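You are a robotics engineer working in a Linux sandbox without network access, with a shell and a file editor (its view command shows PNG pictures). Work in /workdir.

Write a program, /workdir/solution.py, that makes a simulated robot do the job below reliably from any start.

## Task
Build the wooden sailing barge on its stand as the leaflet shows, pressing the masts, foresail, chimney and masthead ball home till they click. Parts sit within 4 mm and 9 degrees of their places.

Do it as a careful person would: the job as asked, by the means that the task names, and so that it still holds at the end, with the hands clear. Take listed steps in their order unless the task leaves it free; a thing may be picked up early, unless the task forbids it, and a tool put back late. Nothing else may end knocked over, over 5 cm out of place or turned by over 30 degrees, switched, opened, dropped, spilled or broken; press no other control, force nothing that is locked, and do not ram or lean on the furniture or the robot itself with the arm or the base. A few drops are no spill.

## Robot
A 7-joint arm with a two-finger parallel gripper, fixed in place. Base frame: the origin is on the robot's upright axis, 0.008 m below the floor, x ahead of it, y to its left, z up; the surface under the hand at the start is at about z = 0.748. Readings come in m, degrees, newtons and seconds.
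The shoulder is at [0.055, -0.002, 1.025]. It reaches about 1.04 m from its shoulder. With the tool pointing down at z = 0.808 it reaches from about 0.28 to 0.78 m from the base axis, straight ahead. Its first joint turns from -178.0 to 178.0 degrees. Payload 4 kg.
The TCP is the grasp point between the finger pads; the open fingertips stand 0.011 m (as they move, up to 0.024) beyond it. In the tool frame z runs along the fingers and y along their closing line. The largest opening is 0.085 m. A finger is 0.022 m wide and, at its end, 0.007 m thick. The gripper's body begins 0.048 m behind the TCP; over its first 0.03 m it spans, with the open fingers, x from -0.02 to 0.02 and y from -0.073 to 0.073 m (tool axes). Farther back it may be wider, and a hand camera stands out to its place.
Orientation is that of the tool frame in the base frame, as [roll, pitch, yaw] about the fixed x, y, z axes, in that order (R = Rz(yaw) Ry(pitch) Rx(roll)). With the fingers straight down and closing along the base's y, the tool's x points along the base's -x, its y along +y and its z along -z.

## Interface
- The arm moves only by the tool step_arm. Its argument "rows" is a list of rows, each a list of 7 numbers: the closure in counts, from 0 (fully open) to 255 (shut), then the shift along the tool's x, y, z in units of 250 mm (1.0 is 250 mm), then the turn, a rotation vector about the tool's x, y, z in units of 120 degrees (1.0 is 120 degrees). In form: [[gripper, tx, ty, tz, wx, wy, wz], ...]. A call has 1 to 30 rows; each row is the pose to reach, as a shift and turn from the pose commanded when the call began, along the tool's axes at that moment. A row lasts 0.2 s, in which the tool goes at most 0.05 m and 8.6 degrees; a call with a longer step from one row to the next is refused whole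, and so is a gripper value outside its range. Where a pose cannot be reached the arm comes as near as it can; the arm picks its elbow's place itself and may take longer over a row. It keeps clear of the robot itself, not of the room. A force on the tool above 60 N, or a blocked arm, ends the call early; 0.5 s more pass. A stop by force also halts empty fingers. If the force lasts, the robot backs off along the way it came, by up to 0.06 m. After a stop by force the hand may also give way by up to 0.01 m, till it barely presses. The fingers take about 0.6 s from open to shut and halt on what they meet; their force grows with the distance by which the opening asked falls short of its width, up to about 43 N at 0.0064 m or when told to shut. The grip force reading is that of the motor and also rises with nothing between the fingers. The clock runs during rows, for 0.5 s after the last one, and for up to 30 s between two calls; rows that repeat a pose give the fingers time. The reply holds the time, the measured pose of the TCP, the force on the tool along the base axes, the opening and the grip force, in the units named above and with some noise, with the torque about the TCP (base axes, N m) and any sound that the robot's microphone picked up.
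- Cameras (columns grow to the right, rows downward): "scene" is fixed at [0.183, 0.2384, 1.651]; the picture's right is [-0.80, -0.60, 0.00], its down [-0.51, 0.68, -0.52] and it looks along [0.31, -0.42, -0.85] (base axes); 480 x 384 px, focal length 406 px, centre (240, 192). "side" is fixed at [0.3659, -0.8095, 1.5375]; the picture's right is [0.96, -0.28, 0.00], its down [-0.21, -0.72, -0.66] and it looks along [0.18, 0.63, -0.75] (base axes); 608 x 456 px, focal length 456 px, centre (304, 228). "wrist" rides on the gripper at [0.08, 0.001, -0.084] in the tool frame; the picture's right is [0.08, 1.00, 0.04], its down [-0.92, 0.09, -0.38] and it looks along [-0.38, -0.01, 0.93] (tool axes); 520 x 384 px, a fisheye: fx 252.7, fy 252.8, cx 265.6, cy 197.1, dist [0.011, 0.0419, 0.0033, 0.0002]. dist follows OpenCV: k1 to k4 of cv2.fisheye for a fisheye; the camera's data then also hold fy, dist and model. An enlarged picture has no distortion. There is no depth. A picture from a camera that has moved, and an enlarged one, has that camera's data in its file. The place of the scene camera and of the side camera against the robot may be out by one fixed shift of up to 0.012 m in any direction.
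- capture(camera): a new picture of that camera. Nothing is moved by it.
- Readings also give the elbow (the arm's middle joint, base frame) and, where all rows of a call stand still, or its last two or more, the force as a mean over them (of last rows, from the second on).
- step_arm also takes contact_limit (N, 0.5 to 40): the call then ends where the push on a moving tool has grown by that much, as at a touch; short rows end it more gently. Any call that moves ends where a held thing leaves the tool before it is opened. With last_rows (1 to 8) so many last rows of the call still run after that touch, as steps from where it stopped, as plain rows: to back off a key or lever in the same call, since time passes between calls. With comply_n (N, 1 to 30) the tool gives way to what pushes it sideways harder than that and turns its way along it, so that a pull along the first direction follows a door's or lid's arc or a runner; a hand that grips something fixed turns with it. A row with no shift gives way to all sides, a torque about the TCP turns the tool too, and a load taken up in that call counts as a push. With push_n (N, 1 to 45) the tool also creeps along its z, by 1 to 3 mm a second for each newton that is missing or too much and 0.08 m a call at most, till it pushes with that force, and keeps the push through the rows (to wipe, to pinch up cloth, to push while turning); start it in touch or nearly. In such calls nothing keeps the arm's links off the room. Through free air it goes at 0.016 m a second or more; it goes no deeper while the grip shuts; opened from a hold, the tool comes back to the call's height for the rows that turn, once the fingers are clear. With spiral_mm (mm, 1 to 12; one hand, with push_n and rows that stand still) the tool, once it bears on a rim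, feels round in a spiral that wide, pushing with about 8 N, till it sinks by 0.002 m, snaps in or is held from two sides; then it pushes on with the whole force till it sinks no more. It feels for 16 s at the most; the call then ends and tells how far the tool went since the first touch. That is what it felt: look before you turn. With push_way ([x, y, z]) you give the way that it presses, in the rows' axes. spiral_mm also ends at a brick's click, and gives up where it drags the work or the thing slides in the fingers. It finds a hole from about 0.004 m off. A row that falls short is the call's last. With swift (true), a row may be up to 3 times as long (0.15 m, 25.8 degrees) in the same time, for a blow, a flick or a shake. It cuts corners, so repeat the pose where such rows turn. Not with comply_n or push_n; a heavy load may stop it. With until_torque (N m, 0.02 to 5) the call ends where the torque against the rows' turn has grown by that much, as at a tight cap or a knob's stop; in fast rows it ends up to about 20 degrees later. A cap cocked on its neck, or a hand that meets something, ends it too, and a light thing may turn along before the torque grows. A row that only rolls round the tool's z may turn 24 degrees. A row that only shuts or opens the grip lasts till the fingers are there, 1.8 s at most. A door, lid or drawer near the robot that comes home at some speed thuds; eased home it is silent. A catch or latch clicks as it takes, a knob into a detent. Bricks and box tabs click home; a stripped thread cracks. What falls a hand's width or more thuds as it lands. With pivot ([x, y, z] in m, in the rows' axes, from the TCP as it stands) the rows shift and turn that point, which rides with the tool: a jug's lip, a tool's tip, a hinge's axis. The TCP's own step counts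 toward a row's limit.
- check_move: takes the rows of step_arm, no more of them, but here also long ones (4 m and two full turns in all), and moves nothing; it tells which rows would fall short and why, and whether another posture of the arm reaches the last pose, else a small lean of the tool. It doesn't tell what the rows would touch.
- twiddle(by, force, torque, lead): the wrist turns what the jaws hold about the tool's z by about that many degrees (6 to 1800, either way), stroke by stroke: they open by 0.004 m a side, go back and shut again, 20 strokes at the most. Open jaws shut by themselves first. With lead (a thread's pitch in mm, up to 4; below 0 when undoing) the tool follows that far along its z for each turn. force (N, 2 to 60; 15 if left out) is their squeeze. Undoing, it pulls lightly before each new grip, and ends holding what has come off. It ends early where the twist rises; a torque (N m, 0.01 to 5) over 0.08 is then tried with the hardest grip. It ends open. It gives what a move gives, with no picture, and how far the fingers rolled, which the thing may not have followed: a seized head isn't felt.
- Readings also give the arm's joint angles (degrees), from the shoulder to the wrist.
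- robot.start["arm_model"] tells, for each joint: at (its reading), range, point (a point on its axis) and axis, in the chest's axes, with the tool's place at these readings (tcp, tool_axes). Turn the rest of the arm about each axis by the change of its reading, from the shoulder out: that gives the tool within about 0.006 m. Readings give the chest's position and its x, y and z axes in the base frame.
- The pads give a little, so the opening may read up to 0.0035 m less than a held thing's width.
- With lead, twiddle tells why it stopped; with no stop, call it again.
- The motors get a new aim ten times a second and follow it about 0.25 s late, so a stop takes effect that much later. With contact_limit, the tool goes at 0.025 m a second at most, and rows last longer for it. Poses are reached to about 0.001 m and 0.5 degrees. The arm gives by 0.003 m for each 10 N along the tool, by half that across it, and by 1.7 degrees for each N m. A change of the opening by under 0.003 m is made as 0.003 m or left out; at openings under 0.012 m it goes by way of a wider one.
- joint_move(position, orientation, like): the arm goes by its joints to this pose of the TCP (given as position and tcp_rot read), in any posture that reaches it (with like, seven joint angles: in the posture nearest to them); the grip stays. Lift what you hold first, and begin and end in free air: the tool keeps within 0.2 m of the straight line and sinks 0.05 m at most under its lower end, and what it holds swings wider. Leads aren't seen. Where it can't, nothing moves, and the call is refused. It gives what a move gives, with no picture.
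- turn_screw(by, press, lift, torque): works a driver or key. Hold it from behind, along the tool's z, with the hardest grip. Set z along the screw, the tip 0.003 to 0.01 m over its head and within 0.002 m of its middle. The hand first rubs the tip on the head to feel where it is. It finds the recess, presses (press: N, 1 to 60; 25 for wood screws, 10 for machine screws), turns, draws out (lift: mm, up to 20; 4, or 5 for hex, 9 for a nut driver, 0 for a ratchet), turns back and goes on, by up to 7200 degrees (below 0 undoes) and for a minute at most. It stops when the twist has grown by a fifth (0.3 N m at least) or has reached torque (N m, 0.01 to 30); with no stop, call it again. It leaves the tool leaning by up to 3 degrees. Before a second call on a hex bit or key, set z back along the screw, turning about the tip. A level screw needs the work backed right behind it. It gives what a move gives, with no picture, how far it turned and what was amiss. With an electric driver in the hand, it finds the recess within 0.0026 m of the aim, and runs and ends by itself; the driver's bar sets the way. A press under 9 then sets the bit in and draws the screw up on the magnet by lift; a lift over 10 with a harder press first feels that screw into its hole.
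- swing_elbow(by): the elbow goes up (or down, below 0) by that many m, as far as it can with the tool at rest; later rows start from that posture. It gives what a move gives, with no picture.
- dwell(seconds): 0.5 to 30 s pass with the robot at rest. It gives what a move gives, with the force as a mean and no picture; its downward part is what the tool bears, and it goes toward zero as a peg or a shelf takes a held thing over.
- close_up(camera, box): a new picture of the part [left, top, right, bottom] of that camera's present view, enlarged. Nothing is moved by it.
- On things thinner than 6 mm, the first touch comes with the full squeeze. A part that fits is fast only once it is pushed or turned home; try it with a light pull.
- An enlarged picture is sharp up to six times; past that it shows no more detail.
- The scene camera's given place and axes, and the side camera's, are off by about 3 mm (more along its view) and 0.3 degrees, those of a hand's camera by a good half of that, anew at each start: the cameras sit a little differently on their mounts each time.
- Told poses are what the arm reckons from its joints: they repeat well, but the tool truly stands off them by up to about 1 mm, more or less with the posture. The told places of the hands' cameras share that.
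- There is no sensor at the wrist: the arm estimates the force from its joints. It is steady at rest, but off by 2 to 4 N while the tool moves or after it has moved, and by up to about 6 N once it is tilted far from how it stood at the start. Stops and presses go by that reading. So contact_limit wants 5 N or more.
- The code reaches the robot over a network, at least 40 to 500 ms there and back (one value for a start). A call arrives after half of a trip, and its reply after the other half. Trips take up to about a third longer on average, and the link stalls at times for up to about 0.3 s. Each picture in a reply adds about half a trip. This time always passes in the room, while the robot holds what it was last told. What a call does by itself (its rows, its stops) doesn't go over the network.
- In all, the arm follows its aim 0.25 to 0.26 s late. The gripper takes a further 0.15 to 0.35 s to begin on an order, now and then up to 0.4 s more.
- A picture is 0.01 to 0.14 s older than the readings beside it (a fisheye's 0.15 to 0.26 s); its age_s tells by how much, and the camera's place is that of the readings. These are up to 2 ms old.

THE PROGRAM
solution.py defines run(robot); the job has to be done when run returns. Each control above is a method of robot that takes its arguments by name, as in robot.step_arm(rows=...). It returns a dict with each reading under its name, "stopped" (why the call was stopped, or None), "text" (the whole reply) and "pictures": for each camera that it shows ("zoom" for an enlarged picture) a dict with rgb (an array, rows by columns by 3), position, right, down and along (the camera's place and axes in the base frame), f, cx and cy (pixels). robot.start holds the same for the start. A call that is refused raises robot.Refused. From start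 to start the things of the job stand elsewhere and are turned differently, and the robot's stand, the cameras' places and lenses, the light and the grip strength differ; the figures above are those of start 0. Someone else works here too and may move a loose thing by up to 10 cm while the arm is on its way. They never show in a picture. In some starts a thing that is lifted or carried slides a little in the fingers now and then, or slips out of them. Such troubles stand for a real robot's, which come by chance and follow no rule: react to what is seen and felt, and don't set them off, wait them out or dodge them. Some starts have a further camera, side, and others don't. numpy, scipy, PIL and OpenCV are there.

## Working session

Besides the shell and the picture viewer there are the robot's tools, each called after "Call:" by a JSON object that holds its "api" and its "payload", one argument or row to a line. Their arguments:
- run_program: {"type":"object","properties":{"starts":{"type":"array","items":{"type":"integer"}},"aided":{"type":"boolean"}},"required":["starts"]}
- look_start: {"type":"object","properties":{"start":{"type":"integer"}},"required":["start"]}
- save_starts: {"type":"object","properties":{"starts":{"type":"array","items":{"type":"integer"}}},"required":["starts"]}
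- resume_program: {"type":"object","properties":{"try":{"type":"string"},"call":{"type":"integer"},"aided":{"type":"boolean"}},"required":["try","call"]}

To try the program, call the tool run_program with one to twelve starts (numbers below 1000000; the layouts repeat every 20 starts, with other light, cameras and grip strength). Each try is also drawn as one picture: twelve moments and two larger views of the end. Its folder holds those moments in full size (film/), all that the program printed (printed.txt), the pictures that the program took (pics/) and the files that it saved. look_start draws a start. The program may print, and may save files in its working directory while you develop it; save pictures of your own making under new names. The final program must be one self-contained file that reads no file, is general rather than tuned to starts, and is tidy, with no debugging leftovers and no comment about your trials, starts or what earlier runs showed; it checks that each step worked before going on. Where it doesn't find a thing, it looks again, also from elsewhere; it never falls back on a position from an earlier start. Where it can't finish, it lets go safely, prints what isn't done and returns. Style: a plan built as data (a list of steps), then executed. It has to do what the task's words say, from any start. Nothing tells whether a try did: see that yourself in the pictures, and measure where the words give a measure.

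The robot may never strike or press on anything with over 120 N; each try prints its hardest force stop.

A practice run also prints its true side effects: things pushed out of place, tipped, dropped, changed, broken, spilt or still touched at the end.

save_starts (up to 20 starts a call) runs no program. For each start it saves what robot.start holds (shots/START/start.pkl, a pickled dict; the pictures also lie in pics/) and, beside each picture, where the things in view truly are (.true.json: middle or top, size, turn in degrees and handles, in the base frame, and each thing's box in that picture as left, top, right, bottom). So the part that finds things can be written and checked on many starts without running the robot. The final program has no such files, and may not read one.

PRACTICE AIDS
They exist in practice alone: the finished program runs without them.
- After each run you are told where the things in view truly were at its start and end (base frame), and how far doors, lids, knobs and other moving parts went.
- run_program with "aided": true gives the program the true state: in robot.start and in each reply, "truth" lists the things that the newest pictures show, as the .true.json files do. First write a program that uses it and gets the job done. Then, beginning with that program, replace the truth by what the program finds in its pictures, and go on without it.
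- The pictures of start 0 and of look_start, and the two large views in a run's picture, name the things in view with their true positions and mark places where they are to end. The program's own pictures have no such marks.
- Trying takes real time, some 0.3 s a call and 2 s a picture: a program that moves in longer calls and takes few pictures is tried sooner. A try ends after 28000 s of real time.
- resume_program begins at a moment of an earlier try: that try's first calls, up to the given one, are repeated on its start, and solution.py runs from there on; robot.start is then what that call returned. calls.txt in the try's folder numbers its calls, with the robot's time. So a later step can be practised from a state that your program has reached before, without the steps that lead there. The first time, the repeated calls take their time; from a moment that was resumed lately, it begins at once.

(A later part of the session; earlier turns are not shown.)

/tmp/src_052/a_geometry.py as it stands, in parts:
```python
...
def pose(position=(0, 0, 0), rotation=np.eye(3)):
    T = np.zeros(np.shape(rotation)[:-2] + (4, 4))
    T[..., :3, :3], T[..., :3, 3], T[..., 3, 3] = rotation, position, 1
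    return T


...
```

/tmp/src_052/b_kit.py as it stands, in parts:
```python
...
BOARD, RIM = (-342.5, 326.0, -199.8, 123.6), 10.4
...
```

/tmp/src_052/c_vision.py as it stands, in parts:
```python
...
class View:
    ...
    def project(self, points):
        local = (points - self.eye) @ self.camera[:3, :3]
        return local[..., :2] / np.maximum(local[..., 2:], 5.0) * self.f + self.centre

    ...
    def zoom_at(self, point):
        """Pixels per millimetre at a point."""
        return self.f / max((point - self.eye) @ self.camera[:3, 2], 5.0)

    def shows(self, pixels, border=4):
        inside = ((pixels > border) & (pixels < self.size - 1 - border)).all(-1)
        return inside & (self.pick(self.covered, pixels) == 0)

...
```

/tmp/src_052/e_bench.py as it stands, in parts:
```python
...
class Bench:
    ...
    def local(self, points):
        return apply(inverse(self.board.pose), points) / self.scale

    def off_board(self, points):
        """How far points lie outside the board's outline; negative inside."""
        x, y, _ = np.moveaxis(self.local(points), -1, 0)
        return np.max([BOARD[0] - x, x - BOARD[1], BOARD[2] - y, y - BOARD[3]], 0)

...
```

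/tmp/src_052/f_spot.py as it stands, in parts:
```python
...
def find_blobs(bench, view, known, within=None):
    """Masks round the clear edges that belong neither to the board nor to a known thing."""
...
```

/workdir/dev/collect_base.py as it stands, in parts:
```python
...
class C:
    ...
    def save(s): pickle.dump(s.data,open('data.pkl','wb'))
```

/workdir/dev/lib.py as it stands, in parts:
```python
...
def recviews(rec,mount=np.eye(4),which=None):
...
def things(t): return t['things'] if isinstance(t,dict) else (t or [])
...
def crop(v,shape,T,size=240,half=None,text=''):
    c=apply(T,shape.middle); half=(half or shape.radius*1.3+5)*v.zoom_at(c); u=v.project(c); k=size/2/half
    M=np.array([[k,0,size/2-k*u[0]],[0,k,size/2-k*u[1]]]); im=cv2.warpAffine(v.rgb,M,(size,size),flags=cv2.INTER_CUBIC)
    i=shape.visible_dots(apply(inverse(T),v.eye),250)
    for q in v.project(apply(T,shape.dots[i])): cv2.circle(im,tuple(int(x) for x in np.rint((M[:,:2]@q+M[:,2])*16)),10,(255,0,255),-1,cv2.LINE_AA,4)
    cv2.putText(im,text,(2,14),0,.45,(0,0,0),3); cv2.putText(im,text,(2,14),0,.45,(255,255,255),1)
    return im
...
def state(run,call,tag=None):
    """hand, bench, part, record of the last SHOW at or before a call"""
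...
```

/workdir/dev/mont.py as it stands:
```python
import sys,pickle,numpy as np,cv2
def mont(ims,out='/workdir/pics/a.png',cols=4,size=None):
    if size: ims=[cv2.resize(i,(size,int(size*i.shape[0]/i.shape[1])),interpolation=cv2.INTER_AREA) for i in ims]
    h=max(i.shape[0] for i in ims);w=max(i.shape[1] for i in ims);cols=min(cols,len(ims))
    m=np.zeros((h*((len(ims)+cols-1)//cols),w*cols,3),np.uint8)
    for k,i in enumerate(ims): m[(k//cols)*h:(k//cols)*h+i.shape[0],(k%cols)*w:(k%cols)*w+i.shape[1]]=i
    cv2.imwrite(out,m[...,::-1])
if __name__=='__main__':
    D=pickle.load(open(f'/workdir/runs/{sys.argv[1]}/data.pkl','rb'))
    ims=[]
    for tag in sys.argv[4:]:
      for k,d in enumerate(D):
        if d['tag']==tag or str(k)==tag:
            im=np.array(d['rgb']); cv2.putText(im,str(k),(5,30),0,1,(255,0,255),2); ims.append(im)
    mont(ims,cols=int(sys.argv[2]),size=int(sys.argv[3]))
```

View /workdir/runs/053_start195/film.png

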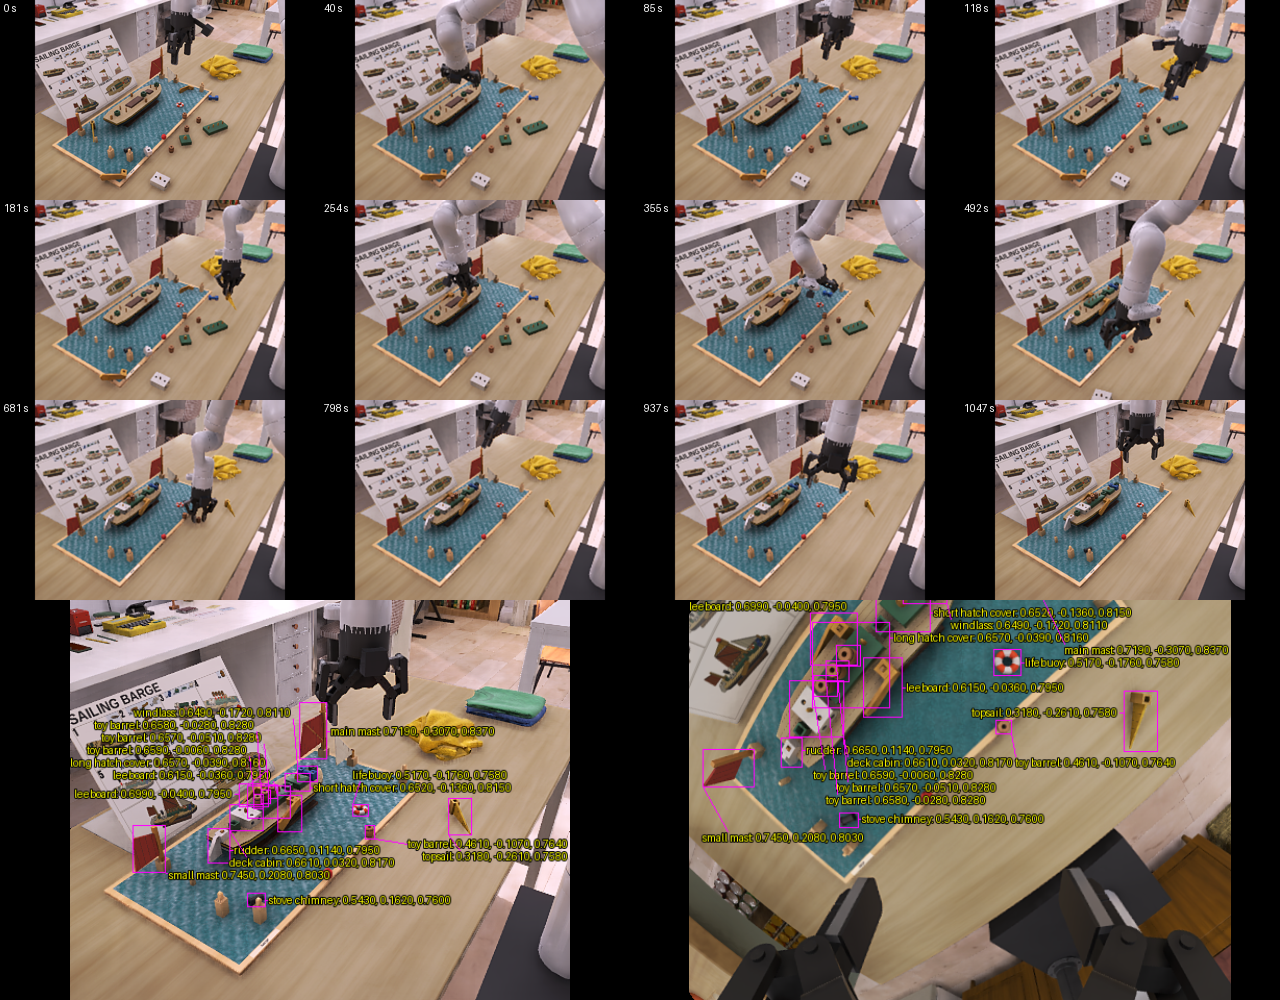

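```bash
cd /workdir && cat src/f_spot.py && cat dev/lib.py | head -80
```

```text
# ---------------------------------------------------------------- telling the parts in pictures

# Ranges of hue, saturation and brightness.
COLOURS = {
    "red": ((-25, 19), (0.5, 1), (0.1, 1)),
    "orange": ((-12, 30), (0.45, 1), (0.1, 1)),
    "rust": ((-20, 25), (0.35, 1), (0.1, 1)),
    "wood": ((11, 50), (0.3, 1), (0.12, 1)),
    "ochre": ((19, 58), (0.4, 1), (0.12, 1)),
    "green": ((75, 168), (0.17, 1), (0.08, 1)),
    "blue": ((205, 255), (0.35, 1), (0.08, 1)),
    "white": ((-60, 300), (0, 0.28), (0.35, 1)),
    "black": ((-60, 300), (0, 0.4), (0, 0.38)),
}
SURE, LIKELY = 0.65, 0.42

Blob = namedtuple("Blob", "mask middle radius")


def likeness(rgb, colour):
    """How well pixels pass for one of the kit's colours, from 0 to 1."""
    if colour == "striped":
        return np.maximum(likeness(rgb, "orange"), likeness(rgb, "white"))
    hsv = cv2.cvtColor(np.float32(rgb).reshape(1, -1, 3) / 255, cv2.COLOR_RGB2HSV).reshape(np.shape(rgb))
    hsv[..., 0] = (hsv[..., 0] + 60) % 360 - 60
    low, high = np.transpose(COLOURS[colour])
    return np.clip(1 + np.minimum(hsv - low, high - hsv) / (10, 0.12, 0.1), 0, 1).prod(-1)


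def colour_support(shape, T, views, blockers=()):
    """The share of a shape's visible skin that has the right colour in the pictures."""
    found = [np.zeros(1)]
    for view in views:
        eye = apply(inverse(T), view.eye)
        index = np.flatnonzero((unit(eye - shape.skin) * shape.normals).sum(1) > 0.4)
        index = index[::len(index) // 150 + 1]
        index = index[~shape.hides(shape.skin[index], eye) & in_sight(apply(T, shape.skin[index]), view, blockers)]
        rgb = view.pick(view.smooth, view.project(apply(T, shape.skin[index])))
        found += [likeness(rgb[shape.colours[index] == colour], colour) for colour in set(shape.colours[index])]
    return float(np.concatenate(found).mean())


def agreement(shape, T, views, blockers=()):
    return edge_support(shape, T, views, blockers) * min(1.0, 0.3 + colour_support(shape, T, views, blockers))


def buried(shape, T, blockers):
    """The share of a shape's top and sides that would lie within other things."""
    inner = apply(T, (shape.skin - 2 * shape.normals)[shape.normals @ T[2, :3] > -0.5][::5])
    return sum(other.contains(apply(inverse(at), inner)).mean() for other, at in blockers)


def alike(name, T):
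    """All the poses in which a part looks the same as in this one; for a round part, the first has its y level."""
    if KIT[name].turns == ROUND and abs(T[2, 2]) < 0.9:
        T = T @ pose(rotation=turn(Z, np.degrees(np.arctan2(T[2, 1], T[2, 0]))))
    return np.array([T @ pose(rotation=turn(Z, 360 * k / KIT[name].turns)) for k in range(KIT[name].turns)])


@functools.lru_cache(maxsize=None)
def balanced_corners(name):
    """A part's corners as seen from its centre of mass."""
    shape = Shape(KIT[name].pieces)
    grid = shape.middle + np.stack(np.meshgrid(*[np.linspace(-0.5, 0.5, 30)] * 3), -1).reshape(-1, 3) * np.ptp(shape.corners, 0)
    return shape.corners - (grid[shape.contains(grid)].mean(0) if shape.walls else shape.middle)


def topples_to(name, up):
    """Which direction of a part ends upwards, when it is let go on a level top with the given one upwards."""
    corners = balanced_corners(name)
    for _ in range(400):
        foot = corners[(corners @ up).argmin()]
        up = unit(up + 0.015 * unit(foot - foot @ up * up))
    return up


@functools.lru_cache(maxsize=None)
def rest_turns(name):
    """The rotations in which a part can lie on a level top, the steadiest first."""
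    if KIT[name].pieces[0].kind == "ring":
        return [np.eye(3)]
    corners, stands, rests = balanced_corners(name), [], []
    for face in np.unique(ConvexHull(corners).equations.round(4), axis=0):
        rotation = turn_onto(-face[:3], Z)
        lying = corners @ rotation.T
        foot = cv2.convexHull(np.float32(lying[lying[:, 2] < lying[:, 2].min() + 0.2, :2]))
        stands.append((cv2.pointPolygonTest(foot, (0, 0), True), rotation))
    for margin, rotation in sorted(stands, key=lambda stand: -stand[0]):
        turns = alike(name, pose(rotation=rotation))[:, :3, :3]
        if margin > -0.4 and all(angle(turns[:, 2], rest[2]).min() > 20 for rest in rests):
            rests.append(turns[0])
    return rests[:3] if KIT[name].turns == ROUND else rests


def yaw_span(name, rest):
    """Over how many degrees a lying part has to be turned before it looks the same again."""
    return 360 / KIT[name].turns if abs(rest[2, 2]) > 0.99 else 360


def find_blobs(bench, view, known, within=None):
    """Masks round the clear edges that belong neither to the board nor to a known thing."""
    zoom = view.zoom_at(view.on_level(view.size / 2, bench.water))
    ground = view.on_level(np.indices(view.size).T, bench.water)
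    tones = cv2.cvtColor(view.smooth, cv2.COLOR_RGB2HSV)
    outside = bench.off_board(ground)
    afloat = outside < -RIM
    sample = tones[afloat & is_water(view.smooth)]
    hue, saturation, _ = np.median(sample, 0) if len(sample) else (0, np.inf, 0)
    water = afloat & (abs(tones[..., 0] - hue) < 9) & (tones[..., 1] > 0.6 * saturation)
    disc = cv2.getStructuringElement(cv2.MORPH_ELLIPSE, (2 * int(1.5 * zoom) + 1,) * 2)
    paper = (bench.local(ground)[..., 1] > 140) & (tones[..., 1] < 0.25) & (tones[..., 2] > 125)
    explained = cv2.erode(np.uint8(water), disc) | cv2.dilate(np.uint8(paper), disc, iterations=2)
    explained |= view.covered | np.uint8(~bench.in_bounds(ground))
    for inset, z in ((0, TABLE), (0, WATER), (RIM, WATER)):
        rim = oblong(*np.add(BOARD, (inset, -inset, inset, -inset)))
        rim = np.linspace(rim, np.roll(rim, -1, 0), 30, axis=1).reshape(-1, 2)
        cv2.polylines(explained, [np.int32(view.project(bench.at(at_height(rim, z))))], True, 1, int(4.5 * zoom))
    for thing in known:
        view.paint(explained, [apply(thing.pose, solid) for solid in thing.shape.solids[thing is bench.board:]], 2.5 * zoom)
    edges = (cv2.Canny(np.uint8(view.smooth), 25, 55, L2gradient=True) > 0) & (explained == 0)
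    if within is not None:
        edges &= within
    near, across_rim = (cv2.dilate(np.uint8(edges), disc, iterations=steps) for steps in (2, 7))
    count, labels = cv2.connectedComponents(near | across_rim & (abs(outside + RIM / 2) < RIM))
    pixels, owners = np.argwhere(edges)[:, ::-1], labels[edges]
    blobs = []
    for label in np.flatnonzero(np.bincount(owners, minlength=count) > 25 * zoom):
        outline = cv2.convexHull(np.int32(pixels[owners == label]))
        middle, radius = cv2.minEnclosingCircle(outline)
        if min(cv2.minAreaRect(outline)[1]) > 5.5 * zoom:
            mask = cv2.dilate(cv2.fillConvexPoly(np.zeros_like(explained), outline, 1), disc) > 0
            blobs.append(Blob(mask, view.on_level(middle, bench.water + 8), radius / zoom))
    return blobs


def guesses(bench, chart, blob, name):
    """Rough poses in which a part may lie with its middle in a blob, the likeliest first."""
    view, shape = chart.view, bench.shapes[name]
    zoom = view.zoom_at(blob.middle)
    stride = max(2, int(1.7 * zoom))
    mask = blob.mask[::stride, ::stride]
    tones, counts = np.unique(shape.colours, return_counts=True)
    tinted = mask * likeness(view.smooth[::stride, ::stride], tones[counts.argmax()].replace("striped", "orange"))
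    if blob.radius < 0.5 * shape.radius or tinted.sum() * (stride / zoom) ** 2 < 4 * shape.radius:
        return []
    width = int(min(shape.radius, 20) * 1.4 * zoom / stride)
    count, groups = cv2.connectedComponents(np.uint8(mask & (cv2.blur(tinted, (width, width)) > 0.1)))
    found = []
    for group, rest in itertools.product(range(1, count), rest_turns(name)):
        pixels = np.argwhere(groups == group)[:, ::-1] * stride
        spot = view.on_level(pixels.mean(0), bench.water)
        places = view.on_level(pixels, spot[2] - bench.height(spot) - ((shape.corners - shape.middle) @ rest[2]).min())
        middle = places.mean(0)
        turns = [turn(Z, yaw) @ rest for yaw in np.arange(0, yaw_span(name, rest), np.clip(330 / shape.radius, 5, 15))]
        trials = foremost([best_shift([chart], shape, pose(middle - R @ shape.middle, R), places - middle) for R in turns])
        found += trials[:1] + [trial for trial in trials if apart(trial[1], trials[0][1])[1] > 40][:1]
    found = [(score * min(1.0, 0.4 + colour_support(shape, T, [view])), T) for score, T in found]
    return [T for score, T in foremost(found, 5) if score > 0.35]


def leaned(charts, shape, T):
    """The tilted pose near a rough one that suits some pictures best."""
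    tilts = Rotation.from_rotvec(list(itertools.product(range(-18, 19, 9), range(-18, 19, 9), (-5, 0, 5))), degrees=True)
    middle, rises = apply(T, shape.middle), (0,) if len(charts) == 1 else (-5, 0, 5)
    shifts = np.concatenate([level_shifts(9, 1.5) + rise * Z for rise in rises])
    return foremost([best_shift(charts, shape, turned_about(T, middle, tilt), shifts) for tilt in tilts.as_matrix()])[0][1]


def showing(views, shape, T):
    """The pictures that show most of a shape."""
    return [view for view in views if view.shows(view.project(apply(T, shape.cloud))).mean() > 0.65]


def fit_lying(bench, name, T, views, blockers):
    """Fits a loose part so that it rests on the board or the table, level unless leaning fits better."""
    shape = bench.shapes[name]
    views = showing(views, shape, T)[:3]
    if not views:
        return Thing(name, shape, T)

    def settled(T, tilt):
        for reaches in ((3.0, 2.0), (1.5, 0.8)):
            sight = apply(T, shape.middle) - views[0].eye
            T = shifted(T, -sight / sight[2] * bench.height(apply(T, shape.cloud)).min())
            T = fit_pose(shape, T, views, trust((10, 10, 0.1 + tilt / 15), (tilt, tilt, 15)), reaches, blockers=blockers)
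        afloat = abs(bench.height(apply(T, shape.cloud)).min())
        return Thing(name, shape, T, agreement(shape, T, views, blockers) - 0.02 * afloat - buried(shape, T, blockers))

    ups = np.concatenate([alike(name, pose(rotation=rest))[:, 2, :3] for rest in rest_turns(name)]) @ T[:3, :3].T
    level = settled(turned_about(T, apply(T, shape.middle), turn_onto(ups[ups[:, 2].argmax()], Z)), 0.2)
    leaning = settled(fit_pose(shape, T, views, trust(8, 12), (4.0, 3.0), blockers=blockers), 10)
    on_edge = abs(bench.off_board(leaning.cloud())).min() < 2
    leaning.score -= 0.02 if on_edge else 0.06
    return max(level, leaning, key=lambda part: part.score)


def overlap(a, b):
    """The larger share of either thing that lies in the other's place, seen from above."""
    if np.linalg.norm(a.middle() - b.middle()) > a.shape.radius + b.shape.radius:
        return 0.0
    clouds = [a.cloud()[:, :2], b.cloud()[:, :2]]
    return max((cKDTree(one).query(other)[0] < 2).mean() for one, other in (clouds, clouds[::-1]))


def explain(bench, chart, blob, names, known, views, depth=3):
    """Every likely reading of a blob as a part, and of what is left of it beside the best reading."""
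    blockers = [(thing.shape, thing.pose) for thing in known]
    rough = [(name, T) for name in names for T in guesses(bench, chart, blob, name)]
    parts = [fit_lying(bench, name, T, views, blockers) for name, T in rough]
    if all(part.score < SURE + 0.1 for part in parts):
        for name, T in [rough[k] for k in np.argsort([-part.score for part in parts])[:6]]:
            parts.append(fit_lying(bench, name, leaned([chart], bench.shapes[name], T), views, blockers))
    parts = sorted((part for part in parts if part.score > LIKELY), key=lambda part: -part.score)
    if parts and depth and blob.radius > 15:
        known = known + parts[:1]
        for rest in find_blobs(bench, chart.view, known, blob.mask):
            parts += explain(bench, chart, rest, names, known, views, depth - 1)
    return parts


def choose_readings(parts, names):
    """The best readings that do not contradict each other, each name at most as often as it is listed."""
    found, wanted = [], list(names)
    for part in sorted(parts, key=lambda part: -part.score):
        if part.name in wanted and all(overlap(part, other) < 0.5 for other in found):
            wanted.remove(part.name)
            found.append(part)
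    return found


import glob,pickle,json,sys,os,time
os.environ['OPENBLAS_NUM_THREADS']='1'
for _f in sorted(glob.glob('/workdir/src/*.py')): exec(compile(open(_f).read(),_f,'exec'))
sys.path.insert(0,'/workdir/dev')
from mont import mont
np.set_printoptions(precision=2,suppress=True,linewidth=200)
def draw(shape,T,v,im=None,col=(255,0,255),most=900,r=10):
    im=v.rgb.copy() if im is None else im
    i=shape.visible_dots(apply(inverse(T),v.eye),most)
    for u in v.project(apply(T,shape.dots[i])): cv2.circle(im,tuple(int(x) for x in np.rint(np.clip(u,-1e4,1e4)*16)),r,col,-1,cv2.LINE_AA,4)
    return im
def loadall(name):
    out=[]
    try:
        f=open(name,'rb')
        while True: out.append(pickle.load(f))
    except Exception: return out
WATCH={}
def loadrec(folder):
    WATCH.clear(); WATCH.update({w[0]:w[1:] for w in loadall(folder+'/watch.pkl')}); return loadall(folder+'/rec.pkl')
def pic(p): return dict(p,rgb=cv2.imdecode(p['rgb'],1)) if p['rgb'].ndim<3 else p
def toolof(r): return pose(np.array(r['position'])*1000,Rotation.from_euler('xyz',r['tcp_rot'],degrees=True).as_matrix())
def recviews(rec,mount=np.eye(4),which=None):
    V={}; c0=inverse(toolof(rec[0][2]))@camera_pose(rec[0][2]['pictures']['wrist'])
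    for n,(name,kw,r) in enumerate(rec):
        if 'position' in r: tool=toolof(r); op=r['opening']*1000
        if name=='close_up' and (which is None or n in which):
            if kw['camera']!='wrist':
                v=V[n]=View(pic(r['pictures']['zoom']),np.eye(4)); v.n=n; v.truth=r.get('truth')
                if n in WATCH: v.remount(WATCH[n][0]@inverse(v.told)); v.covered=cv2.imdecode(WATCH[n][1],0)
                continue
            tool=camera_pose(r['pictures']['zoom'])@inverse(c0); v=V[n]=View(pic(r['pictures']['zoom']),tool,mount); v.truth=r.get('truth'); v.n=n
            v.paint(v.covered,apply(tool,box_corners(finger_boxes(op))),1+v.f/200)
    return V
TN={'port leeboard':'leeboard','starboard leeboard':'leeboard','barrel':'toy barrel','chimney':'stove chimney'}
def things(t): return t['things'] if isinstance(t,dict) else (t or [])
def versus(p,truth):
    c=[np.array(t['centre'])*1000 for t in truth if t['name']==TN.get(p.name,p.name)]
    return min((p.middle()-x for x in c),key=np.linalg.norm) if c else None
def crop(v,shape,T,size=240,half=None,text=''):
    c=apply(T,shape.middle); half=(half or shape.radius*1.3+5)*v.zoom_at(c); u=v.project(c); k=size/2/half
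    M=np.array([[k,0,size/2-k*u[0]],[0,k,size/2-k*u[1]]]); im=cv2.warpAffine(v.rgb,M,(size,size),flags=cv2.INTER_CUBIC)
    i=shape.visible_dots(apply(inverse(T),v.eye),250)
    for q in v.project(apply(T,shape.dots[i])): cv2.circle(im,tuple(int(x) for x in np.rint((M[:,:2]@q+M[:,2])*16)),10,(255,0,255),-1,cv2.LINE_AA,4)
    cv2.putText(im,text,(2,14),0,.45,(0,0,0),3); cv2.putText(im,text,(2,14),0,.45,(255,255,255),1)
    return im
def LOG(*a): print(*[('%.2f'%x if isinstance(x,(float,np.floating)) else x) for x in a])
def SHOW(*a): pass
def TRUTH(p): return None
def fakehand(rec,b,m):
    st=dict(rec[0][2]); st['pictures']={k:pic(v) for k,v in st['pictures'].items()}
    h=Hand(type('R',(),dict(start=st))); h.bench=b; h.mount=m; return h
def state(run,call,tag=None):
    """hand, bench, part, record of the last SHOW at or before a call"""
    d='/workdir/runs/'+run; T,k,m=pickle.load(open(d+'/cal.pkl','rb')); b=Bench(T,k); rec=loadrec(d)
    S=[s for s in loadall(d+'/show.pkl') if s[1]<=call and tag in(None,s[0])][-1]
    for n,P,seated in S[6]:
        t=Thing(n,b.shapes[n],P,1.); t.seated=seated; b.parts.append(t)
    for t in b.parts:
        if t.seated and t.name=='rudder': b.hull.pose=t.pose@pose(-np.multiply(PLAN[2].place,k))
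    p=min((t for t in b.parts if t.name==S[3]),key=lambda t:apart(t.pose,S[4])[0]); p.before=p.pose; p.pose=S[4]
    h=fakehand(rec,b,m); r=[x[2] for x in rec[:S[1]+1] if 'position' in x[2]][-1]; h.note(r); h.aim=h.tool
    return h,b,p,S,rec
```

```bash
cd /workdir && cat src/e_bench.py; sed -n 1,80p runs/053_start195/log.txt | cut -c1-160
```

```text
# ---------------------------------------------------------------- what stands on the table

class Thing:
    def __init__(self, name, shape, T, score=0.0):
        self.name, self.shape, self.pose, self.score = name, shape, T, score
        self.seated_by = None

    def middle(self):
        return apply(self.pose, self.shape.middle)

    def cloud(self):
        return apply(self.pose, self.shape.cloud)


def gap(frame, boxes, points, limit=15.0):
    """The least distance from boxes, given in a frame, to a cloud of points; negative where they cut in."""
    local = apply(inverse(frame), points)
    local = local[((local > boxes[..., 0].min(0) - limit) & (local < boxes[..., 1].max(0) + limit)).all(1)]
    beyond = np.maximum(boxes[:, None, :, 0] - local, local - boxes[:, None, :, 1])
    worst = beyond.max(2)
    near = worst < limit
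    return (np.linalg.norm(np.maximum(beyond[near], 0), axis=1) + np.minimum(worst[near], 0)).min(initial=limit)


class Bench:
    """The hull with its board, and the parts whose places are known."""

    def __init__(self, T, scale):
        self.scale = scale
        self.hull = Thing("hull", Shape(hull_pieces(), scale), T)
        self.board = Thing("board", Shape(board_pieces(), scale, 3.0), T)
        self.shapes = {name: Shape(design.pieces, scale) for name, design in KIT.items()}
        self.parts = []
        self.holders = {name: T @ pose(np.multiply((x, y, WATER), scale)) for name, (x, y, _) in HOLDERS.items()}
        self.last_loss, self.losses = self.at((0, -130, WATER)), 0
        self.table, self.water = self.at((0, 0, TABLE))[2], self.at((0, 0, WATER))[2]

    def at(self, points):
        return apply(self.board.pose, np.multiply(points, self.scale))

    def local(self, points):
        return apply(inverse(self.board.pose), points) / self.scale

    def off_board(self, points):
        """How far points lie outside the board's outline; negative inside."""
        x, y, _ = np.moveaxis(self.local(points), -1, 0)
        return np.max([BOARD[0] - x, x - BOARD[1], BOARD[2] - y, y - BOARD[3]], 0)

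    def in_bounds(self, points):
        """Whether points are over the board or the table close round it; a lost part may have rolled up to the leaflet."""
        return (self.off_board(points) < 210) & (self.local(points)[..., 1] < (175 if self.losses else 135))

    def height(self, points):
        """How high points are above the board or the table under them."""
        return points[..., 2] - np.where(self.off_board(points) < 0, self.water, self.table)

    def things(self, *without):
        return [thing for thing in [self.hull, self.board] + self.parts if thing not in without]

    def blockers(self, *without):
        return [(thing.shape, thing.pose) for thing in self.things(*without)]

    def leaflet(self):
        """Points on the leaflet, which leans back from behind the board and from behind any part that lies there."""
        rear = max(self.local(apply(thing.pose, thing.shape.corners))[:, 1].max() for thing in self.things())
        x, rise = np.mgrid[-230:265:12, 0:300:12].reshape(2, -1)
        return self.at(np.c_[x, np.clip(rear, 140, 170) + 0.4 * rise, TABLE + rise])

    def obstacles(self, *without):
        fixtures = [self.leaflet(), apply(self.board.pose, self.board.shape.dots)]
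        return np.concatenate(fixtures + [thing.cloud() for thing in self.things(self.board, *without)])

    def room(self, frame, boxes, points):
        return min(gap(frame, boxes, points), self.height(apply(frame, box_corners(boxes))).min())

    def expect_masts(self):
        """Till they have been seen, the masts are taken to stand in the board's holders."""
        self.parts += [Thing(name, self.shapes[name], T) for name, T in self.holders.items()]

    def loose(self, name):
        return [part for part in self.parts if part.name == name and not part.seated_by]

    def missing(self):
        return list((Counter(step.part for step in PLAN) - Counter(part.name for part in self.parts)).elements())

    def forget(self, part):
        self.parts.remove(part)
        self.last_loss, self.losses = np.r_[part.middle()[:2], self.water], self.losses + 1

    def boat(self):
        return [self.hull] + [part for part in self.parts if part.seated_by]

    def due(self):
        """The steps whose parts are not on their seats."""
        return [step for step in PLAN if all(part.seated_by is not step for part in self.parts)]

    def host(self, step):
        return next((thing for thing in self.boat() if thing.name == step.host), None)

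    def seat(self, step):
        """Where a step's part belongs: on its host, or where that host is going to be."""
        host = self.host(step)
        base = host.pose if host else self.seat(next(earlier for earlier in PLAN if earlier.part == step.host))
        return base @ pose(np.multiply(step.place, self.scale))

    def foreseen(self, step):
        """The bench as it will be when a step's turn has come."""
        later = copy.copy(self)
        built = [Thing(earlier.part, self.shapes[earlier.part], self.seat(earlier)) for earlier in PLAN[:PLAN.index(step)]]
        later.parts = built + [part for part in self.parts if all(part.name != other.name for other in built)]
        return later


def is_water(rgb):
    hue, saturation, _ = np.moveaxis(cv2.cvtColor(np.float32(rgb) / 255, cv2.COLOR_RGB2HSV), -1, 0)
    return (hue > 150) & (hue < 220) & (saturation > 0.15)


def find_board(view, level):
    """The rough pose of the hull, from the printed water round it, and how well that water shows."""
    cell, count = 6.0, 75
    xs, ys = np.arange(-200, 1500, cell), np.arange(-1100, 1100, cell)
    ground = np.stack([*np.meshgrid(xs, ys), np.full((len(ys), len(xs)), level)], -1)
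    pixels = view.project(ground)
    seen = np.float32(view.shows(pixels) * np.where(view.pick(is_water(view.smooth), pixels), 1, -0.5))
    patch = np.stack(np.meshgrid(*[np.arange(-count, count + 1) * cell] * 2), -1)
    best = (0.0, None)
    for yaw in range(0, 360, 2):
        x, y = np.moveaxis(patch @ turn(Z, yaw)[:2, :2], -1, 0)
        outside = np.max([BOARD[0] - x, x - BOARD[1], BOARD[2] - y, y - BOARD[3]], 0) + 10
        pattern = np.float32(np.select([(abs(x) < 150) & (abs(y) < 50), outside < 0, outside < 40], [-1, 1, -1]))
        _, score, _, (column, row) = cv2.minMaxLoc(cv2.matchTemplate(seen, pattern / abs(pattern).sum(), cv2.TM_CCORR))
        if score > best[0]:
            best = score, pose(ground[row + count, column + count] - WATER * Z, turn(Z, yaw))
    return best


def level_shifts(reach, stride):
    steps = np.arange(-reach, reach + 0.1, stride)
    return np.array(list(itertools.product(steps, steps, [0])))


def place_level(shape, T, view, rises=(0,), blockers=()):
    """Tries a large, level thing near a rough pose; returns how well its edges fit the picture, and where."""
    chart, shifts = EdgeChart(view, 3.0 * view.zoom_at(T[:3, 3])), level_shifts(45, 3)
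    trials = [best_shift([chart], shape, pose(T[:3, 3] + rise * Z, turn(Z, yaw) @ T[:3, :3]), shifts, 250)
              for yaw in range(-6, 7) for rise in rises]
    prior = trust((50, 50, 0.03 + np.ptp(rises)), (0.03, 0.03, 10))
    fits = [fit_pose(shape, T, [view], prior, (6, 3, 1.5), most=800, blockers=blockers)
            for _, T in foremost(trials, 4)]
    return max(((edge_support(shape, T, [view], blockers), T) for T in fits), key=lambda fit: fit[0])


def measure_hull(views, T, scale, mount):
    """Fits the hull's pose, the kit's size and the hand camera's true seat to pictures from several sides."""
    camera = apply(inverse(views[0].tool), views[0].told[:3, 3])
    spread = np.r_[[50] * 3, np.radians([0.03, 0.03, 10]), 0.04, [2.0] * 3, np.radians([0.2] * 3), [0.4] * 3 * len(views)]
    slips = np.zeros((len(views), 3))
    for reaches in ((8, 4, 2, 1), (3, 1.5, 0.8)):
        shape = Shape(hull_pieces(), scale)
        alone = [fit_pose(shape, T, [view], trust(10, 0.5), reaches, most=1500) for view in views]
        matches = [match_edges(shape, fit, view, 0.6, 2000) if edge_support(shape, fit, [view]) > 0.45 else None
                   for fit, view in zip(alone, views)]
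        size = scale
        for _ in range(3):
            known = np.r_[[0] * 6, scale - 1, apply(mount, camera) - camera, np.radians(turn_vector(mount[:3, :3])), slips.ravel()]
            matrix, pull = np.diag(spread ** -2.0), known / spread ** 2
            for k, (view, match) in enumerate(zip(views, matches)):
                if match is not None:
                    points, error, slope = edge_errors(shape, pose(T[:3, 3] + slips[k], T[:3, :3] * scale / size), view, match)
                    weight = edge_weights(match, match.miss, 1.5) * min(0.3, 100 / len(error))
                    lever, axes = points - T[:3, 3], view.tool[:3, :3]
                    rows = np.c_[slope, np.cross(lever, slope), (lever * slope).sum(1), -slope @ axes,
                                 -np.cross(points - view.eye, slope) @ axes, np.kron(np.eye(len(views))[k], slope)]
                    matrix += rows.T * weight @ rows
                    pull += rows.T @ (weight * error)
            step = -np.linalg.solve(matrix, pull)
            T = pose(T[:3, 3] + step[:3], cv2.Rodrigues(step[3:6])[0] @ T[:3, :3])
            scale *= 1 + step[6]
            mount = shifted(turned_about(mount, apply(mount, camera), cv2.Rodrigues(step[10:13])[0]), step[7:10])
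            slips += step[13:].reshape(-1, 3)
            for view in views:
                view.remount(mount)
    return T, scale, mount


  #1 joint_move 0  t 7.80 [ 457.6  -45.4 1045.4] F [1.5, 0.9, 1.4] op 85.2 j [-4, 13, 3, 92, -1, 75, 1]
  #2 capture scene
  #3 step_arm 8  t 10.60 [ 590.6  -38.6 1083.6] F [-0.1, 1.2, 0.4] op 85.2 j [-4, 23, 0, 71, 1, 76, -1] mean force: [0.46, 1.07, 0.38]
  #4 close_up wrist
  #5 close_up wrist
  #6 step_arm 21  t 16.40 [ 601.  -133.5  921.6] F [2.7, 1.0, 0.8] op 85.2 j [-22, 29, -12, 98, 11, 34, 80] mean force: [2.42, 0.55, -0.13]
  #7 close_up wrist
  #8 step_arm 10  t 19.40 [597.8 -54.3 903. ] F [1.9, 1.5, 1.6] op 85.2 j [-44, 40, -33, 95, -16, 42, 93] mean force: [1.09, 1.27, 1.45]
  #9 close_up wrist
  #10 swing_elbow 0 {'by': 0.3} t 21.30 [598.  -54.1 903.3] F [0.7, 2.2, 2.4] op 85.2 j [-30, 36, -11, 95, -35, 47, 108] out of reach, approached as far as the 
  #11 step_arm 14  t 24.70 [549.1 -94.7 897.7] F [1.1, -0.7, 0.9] op 85.2 j [-37, 29, -6, 115, -64, 36, 80] mean force: [1.16, -0.44, 0.67]
  #12 close_up wrist
  #13 step_arm 9  t 27.50 [593.  -71.4 936.8] F [1.1, -0.1, -0.1] op 85.2 j [10, 31, 27, 90, -18, 54, 15] mean force: [1.07, -0.19, 0.21]
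  #14 close_up wrist
  #15 close_up wrist
  #16 step_arm 18  t 32.10 [616.3   5.8 941.3] F [1.7, 1.5, 1.1] op 85.2 j [3, 33, 29, 94, -56, 61, -35] mean force: [1.22, 1.26, 0.94]
  #17 close_up wrist
  #18 close_up wrist
  #19 step_arm 13  t 35.80 [616.1 -44.7 904.3] F [2.0, -0.9, -1.0] op 85.2 j [44, 47, 56, 93, -12, 43, -69] mean force: [2.0, -0.1, -1.19]
  #20 close_up wrist
  #21 swing_elbow 0 {'by': 0.3} t 39.50 [616.2 -44.4 904.4] F [1.9, -0.1, -0.3] op 85.2 j [14, 37, 4, 92, 39, 50, -110] out of reach, approached as far as the a
  #22 step_arm 12  t 42.60 [ 459.1  -30.6 1043.4] F [2.1, 0.7, 1.3] op 85.2 j [-7, 13, -3, 92, 1, 75, -70] mean force: [1.57, 0.39, 0.49]
  #23 close_up scene
scene camera 0.80 [-5.79  6.52 -4.88] [-0.07  0.04  0.16]
hull [656.02 -55.43 801.28] scale 0.9909 mount [ 0.94 -1.01  0.84]
  #24 step_arm 18  t 47.30 [ 652.6 -372.1 1018. ] F [1.5, 0.1, -0.3] op 85.2 j [-35, 42, -6, 53, 5, 65, -4] mean force: [1.46, -0.13, -0.32]
  #25 close_up wrist
  #26 close_up wrist
  #27 step_arm 10  t 50.50 [ 639.3 -153.6 1026.8] F [0.9, 0.2, -0.6] op 85.2 j [-22, 35, -15, 64, 10, 73, 6] mean force: [0.72, 0.24, -0.71]
  #28 close_up wrist
  #29 close_up wrist
  #30 step_arm 10  t 55.00 [ 649.5   57.4 1026.8] F [1.3, -0.1, 0.9] op 85.2 j [-2, 34, -15, 65, 9, 72, -15] mean force: [1.36, -0.32, 0.92]
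  #31 close_up wrist
  #32 close_up wrist
  #33 step_arm 10  t 59.30 [ 664.4  270.  1026. ] F [1.7, 0.3, -0.4] op 85.2 j [19, 45, -15, 44, 12, 81, -32] mean force: [1.35, 0.43, 0.4]
  #34 close_up wrist
  #35 close_up wrist
  #36 step_arm 9  t 62.60 [ 488.9  265.1 1026.3] F [0.7, 1.1, 1.9] op 85.2 j [15, 23, -24, 85, 11, 64, -14] mean force: [1.07, 0.93, 1.72]
  #37 close_up wrist
  #38 close_up wrist
  #39 close_up wrist
  #40 close_up wrist
  #41 close_up wrist
  #42 step_arm 10  t 71.80 [ 471.8   64.5 1027.1] F [1.7, 0.9, 0.7] op 85.2 j [-3, 10, -14, 100, 4, 60, -15] mean force: [1.64, 0.49, 0.24]
  #43 close_up wrist
  #44 close_up wrist
  #45 close_up wrist
  #46 close_up wrist
  #47 close_up wrist
  #48 close_up wrist
  #49 close_up wrist
  #50 close_up wrist
  #51 step_arm 12  t 85.30 [ 463.2 -141.3 1026.6] F [2.3, 0.7, 1.3] op 85.2 j [-23, 11, -4, 99, 1, 60, 16] mean force: [2.16, 0.73, 1.37]
  #52 close_up wrist
  #53 close_up wrist
  #54 close_up wrist
  #55 close_up wrist
  #56 close_up wrist
  #57 close_up wrist
  #58 step_arm 10  t 94.10 [ 465.5 -346.4 1026.7] F [0.1, 0.7, 1.0] op 85.2 j [-38, 24, 4, 80, -2, 66, 9] mean force: [0.44, 0.26, 0.69]
  #59 close_up wrist
  #60 close_up wrist
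  #61 step_arm 12  t 99.30 [ 290.7 -335.7 1027. ] F [1.8, -0.9, 1.6] op 85.2 j [-54, 8, 2, 102, -1, 60, 53] mean force: [1.53, -0.63, 1.14]
  #62 close_up wrist
  #63 close_up wrist
  #64 step_arm 11  t 105.60 [ 287.8 -124.1 1027.2] F [1.5, 0.4, -1.6] op 85.2 j [-35, -12, -5, 122, -2, 61, 28] mean force: [1.47, 0.34, -1.34]
  #65 close_up wrist
  #66 close_up wrist
  #67 close_up wrist
  #68 step_arm 16  t 118.20 [ 295.    68.1 1027.2] F [1.2, 0.3, 1.7] op 85.2 j [-12, -15, -20, 123, -7, 62, -9] mean force: [0.93, 0.38, 1.36]
  #69 close_up wrist
  #70 close_up wrist
  #71 close_up wrist
  #72 step_arm 10  t 142.40 [ 317.5  266.  1026.2] F [1.8, -0.2, -0.7] op 85.2 j [7, 6, -42, 107, 5, 59, -24] mean force: [1.81, -0.45, -0.89]
  #73 close_up wrist
  #74 close_up wrist
search deck cabi 0.94 [-260. -291.  -42.] 0 ; lifebuoy 0.93 [ 129. -134.  -44.] 0 ; rudder 0.91 [-196. -195.  -28.] 0 ; port leeb 0.91 [250. -99. -41.] 21 ; mas
  #75 swing_elbow 0 {'by': 0.3} t 153.10 [ 317.5  266.  1026.3] F [1.8, -0.1, -0.7] op 85.2 j [7, 6, -42, 107, 5, 59, -24] out of reach, approached as far as th
  #76 step_arm 17  t 157.20 [626.7 159.3 876.1] F [0.8, 0.3, -1.0] op 85.2 j [4, 37, -19, 95, 24, 32, -40] mean force: [0.99, 0.52, -0.89]
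  #77 close_up wrist
```

```bash
cd /workdir && cat > /tmp/t195.py <<'E'
exec(open('/workdir/dev/lib.py').read())
h,b,p,S,rec=state('053_start195',520)
P=np.array([461,-107,764.])
print(b.local(P), b.off_board(P), RIM, BOARD)
V=recviews(rec,h.mount)
ims=[]
for n,v in V.items():
    if rec[n][1]['camera']!='wrist': continue
    u=v.project(P)
    if (n<75 or n>470) and n>23 and v.shows(u[None])[0] and 30<u[0]<v.size[0]-30 and 30<u[1]<v.size[1]-30:
        known=[b.hull,b.board] if n<75 else b.things()
        bl=find_blobs(b,v,known)
        near=[x for x in bl if np.linalg.norm(x.middle-P)<x.radius+10]
        print(n,v.size,'zoom %.2f'%v.zoom_at(P),[(b.local(x.middle).round(),round(x.radius)) for x in near])
        ims.append(crop(v,b.shapes['barrel'],pose(P-b.shapes['barrel'].middle),240,40,str(n)))
print(len(ims))
from PIL import Image
ims=ims[:20]
while len(ims)%5: ims.append(ims[0]*0)
Image.fromarray(np.vstack([np.hstack(ims[i:i+5]) for i in range(0,len(ims),5)])).save('pics/a.png')
E
python3 /tmp/t195.py
```

```text
[  61.99 -193.91  -37.65] -5.888491885747499 10.4 (-342.5, 326.0, -199.8, 123.6)
52 [520 520] zoom 1.60 [(array([ 126., -197.,  -42.]), 72)]
55 [520 520] zoom 2.65 [(array([  62., -195.,  -42.]), 11)]
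56 [520 520] zoom 4.43 [(array([  62., -195.,  -42.]), 11)]
65 [520 520] zoom 1.79 [(array([ 122., -224.,  -42.]), 161)]
66 [520 520] zoom 1.78 [(array([ 121., -223.,  -42.]), 161)]
67 [520 520] zoom 1.90 [(array([ 165., -207.,  -42.]), 143)]
70 [520 520] zoom 1.60 [(array([ -74., -207.,  -41.]), 175)]
511 [520 520] zoom 1.53 []
512 [520 520] zoom 1.53 []
513 [520 520] zoom 4.41 []
514 [520 520] zoom 1.40 []
524 [520 520] zoom 1.87 []
593 [520 520] zoom 1.75 [(array([ 139., -204.,  -42.]), 72)]
594 [520 520] zoom 2.35 []
597 [520 520] zoom 1.73 []
611 [520 520] zoom 1.37 []
16
```

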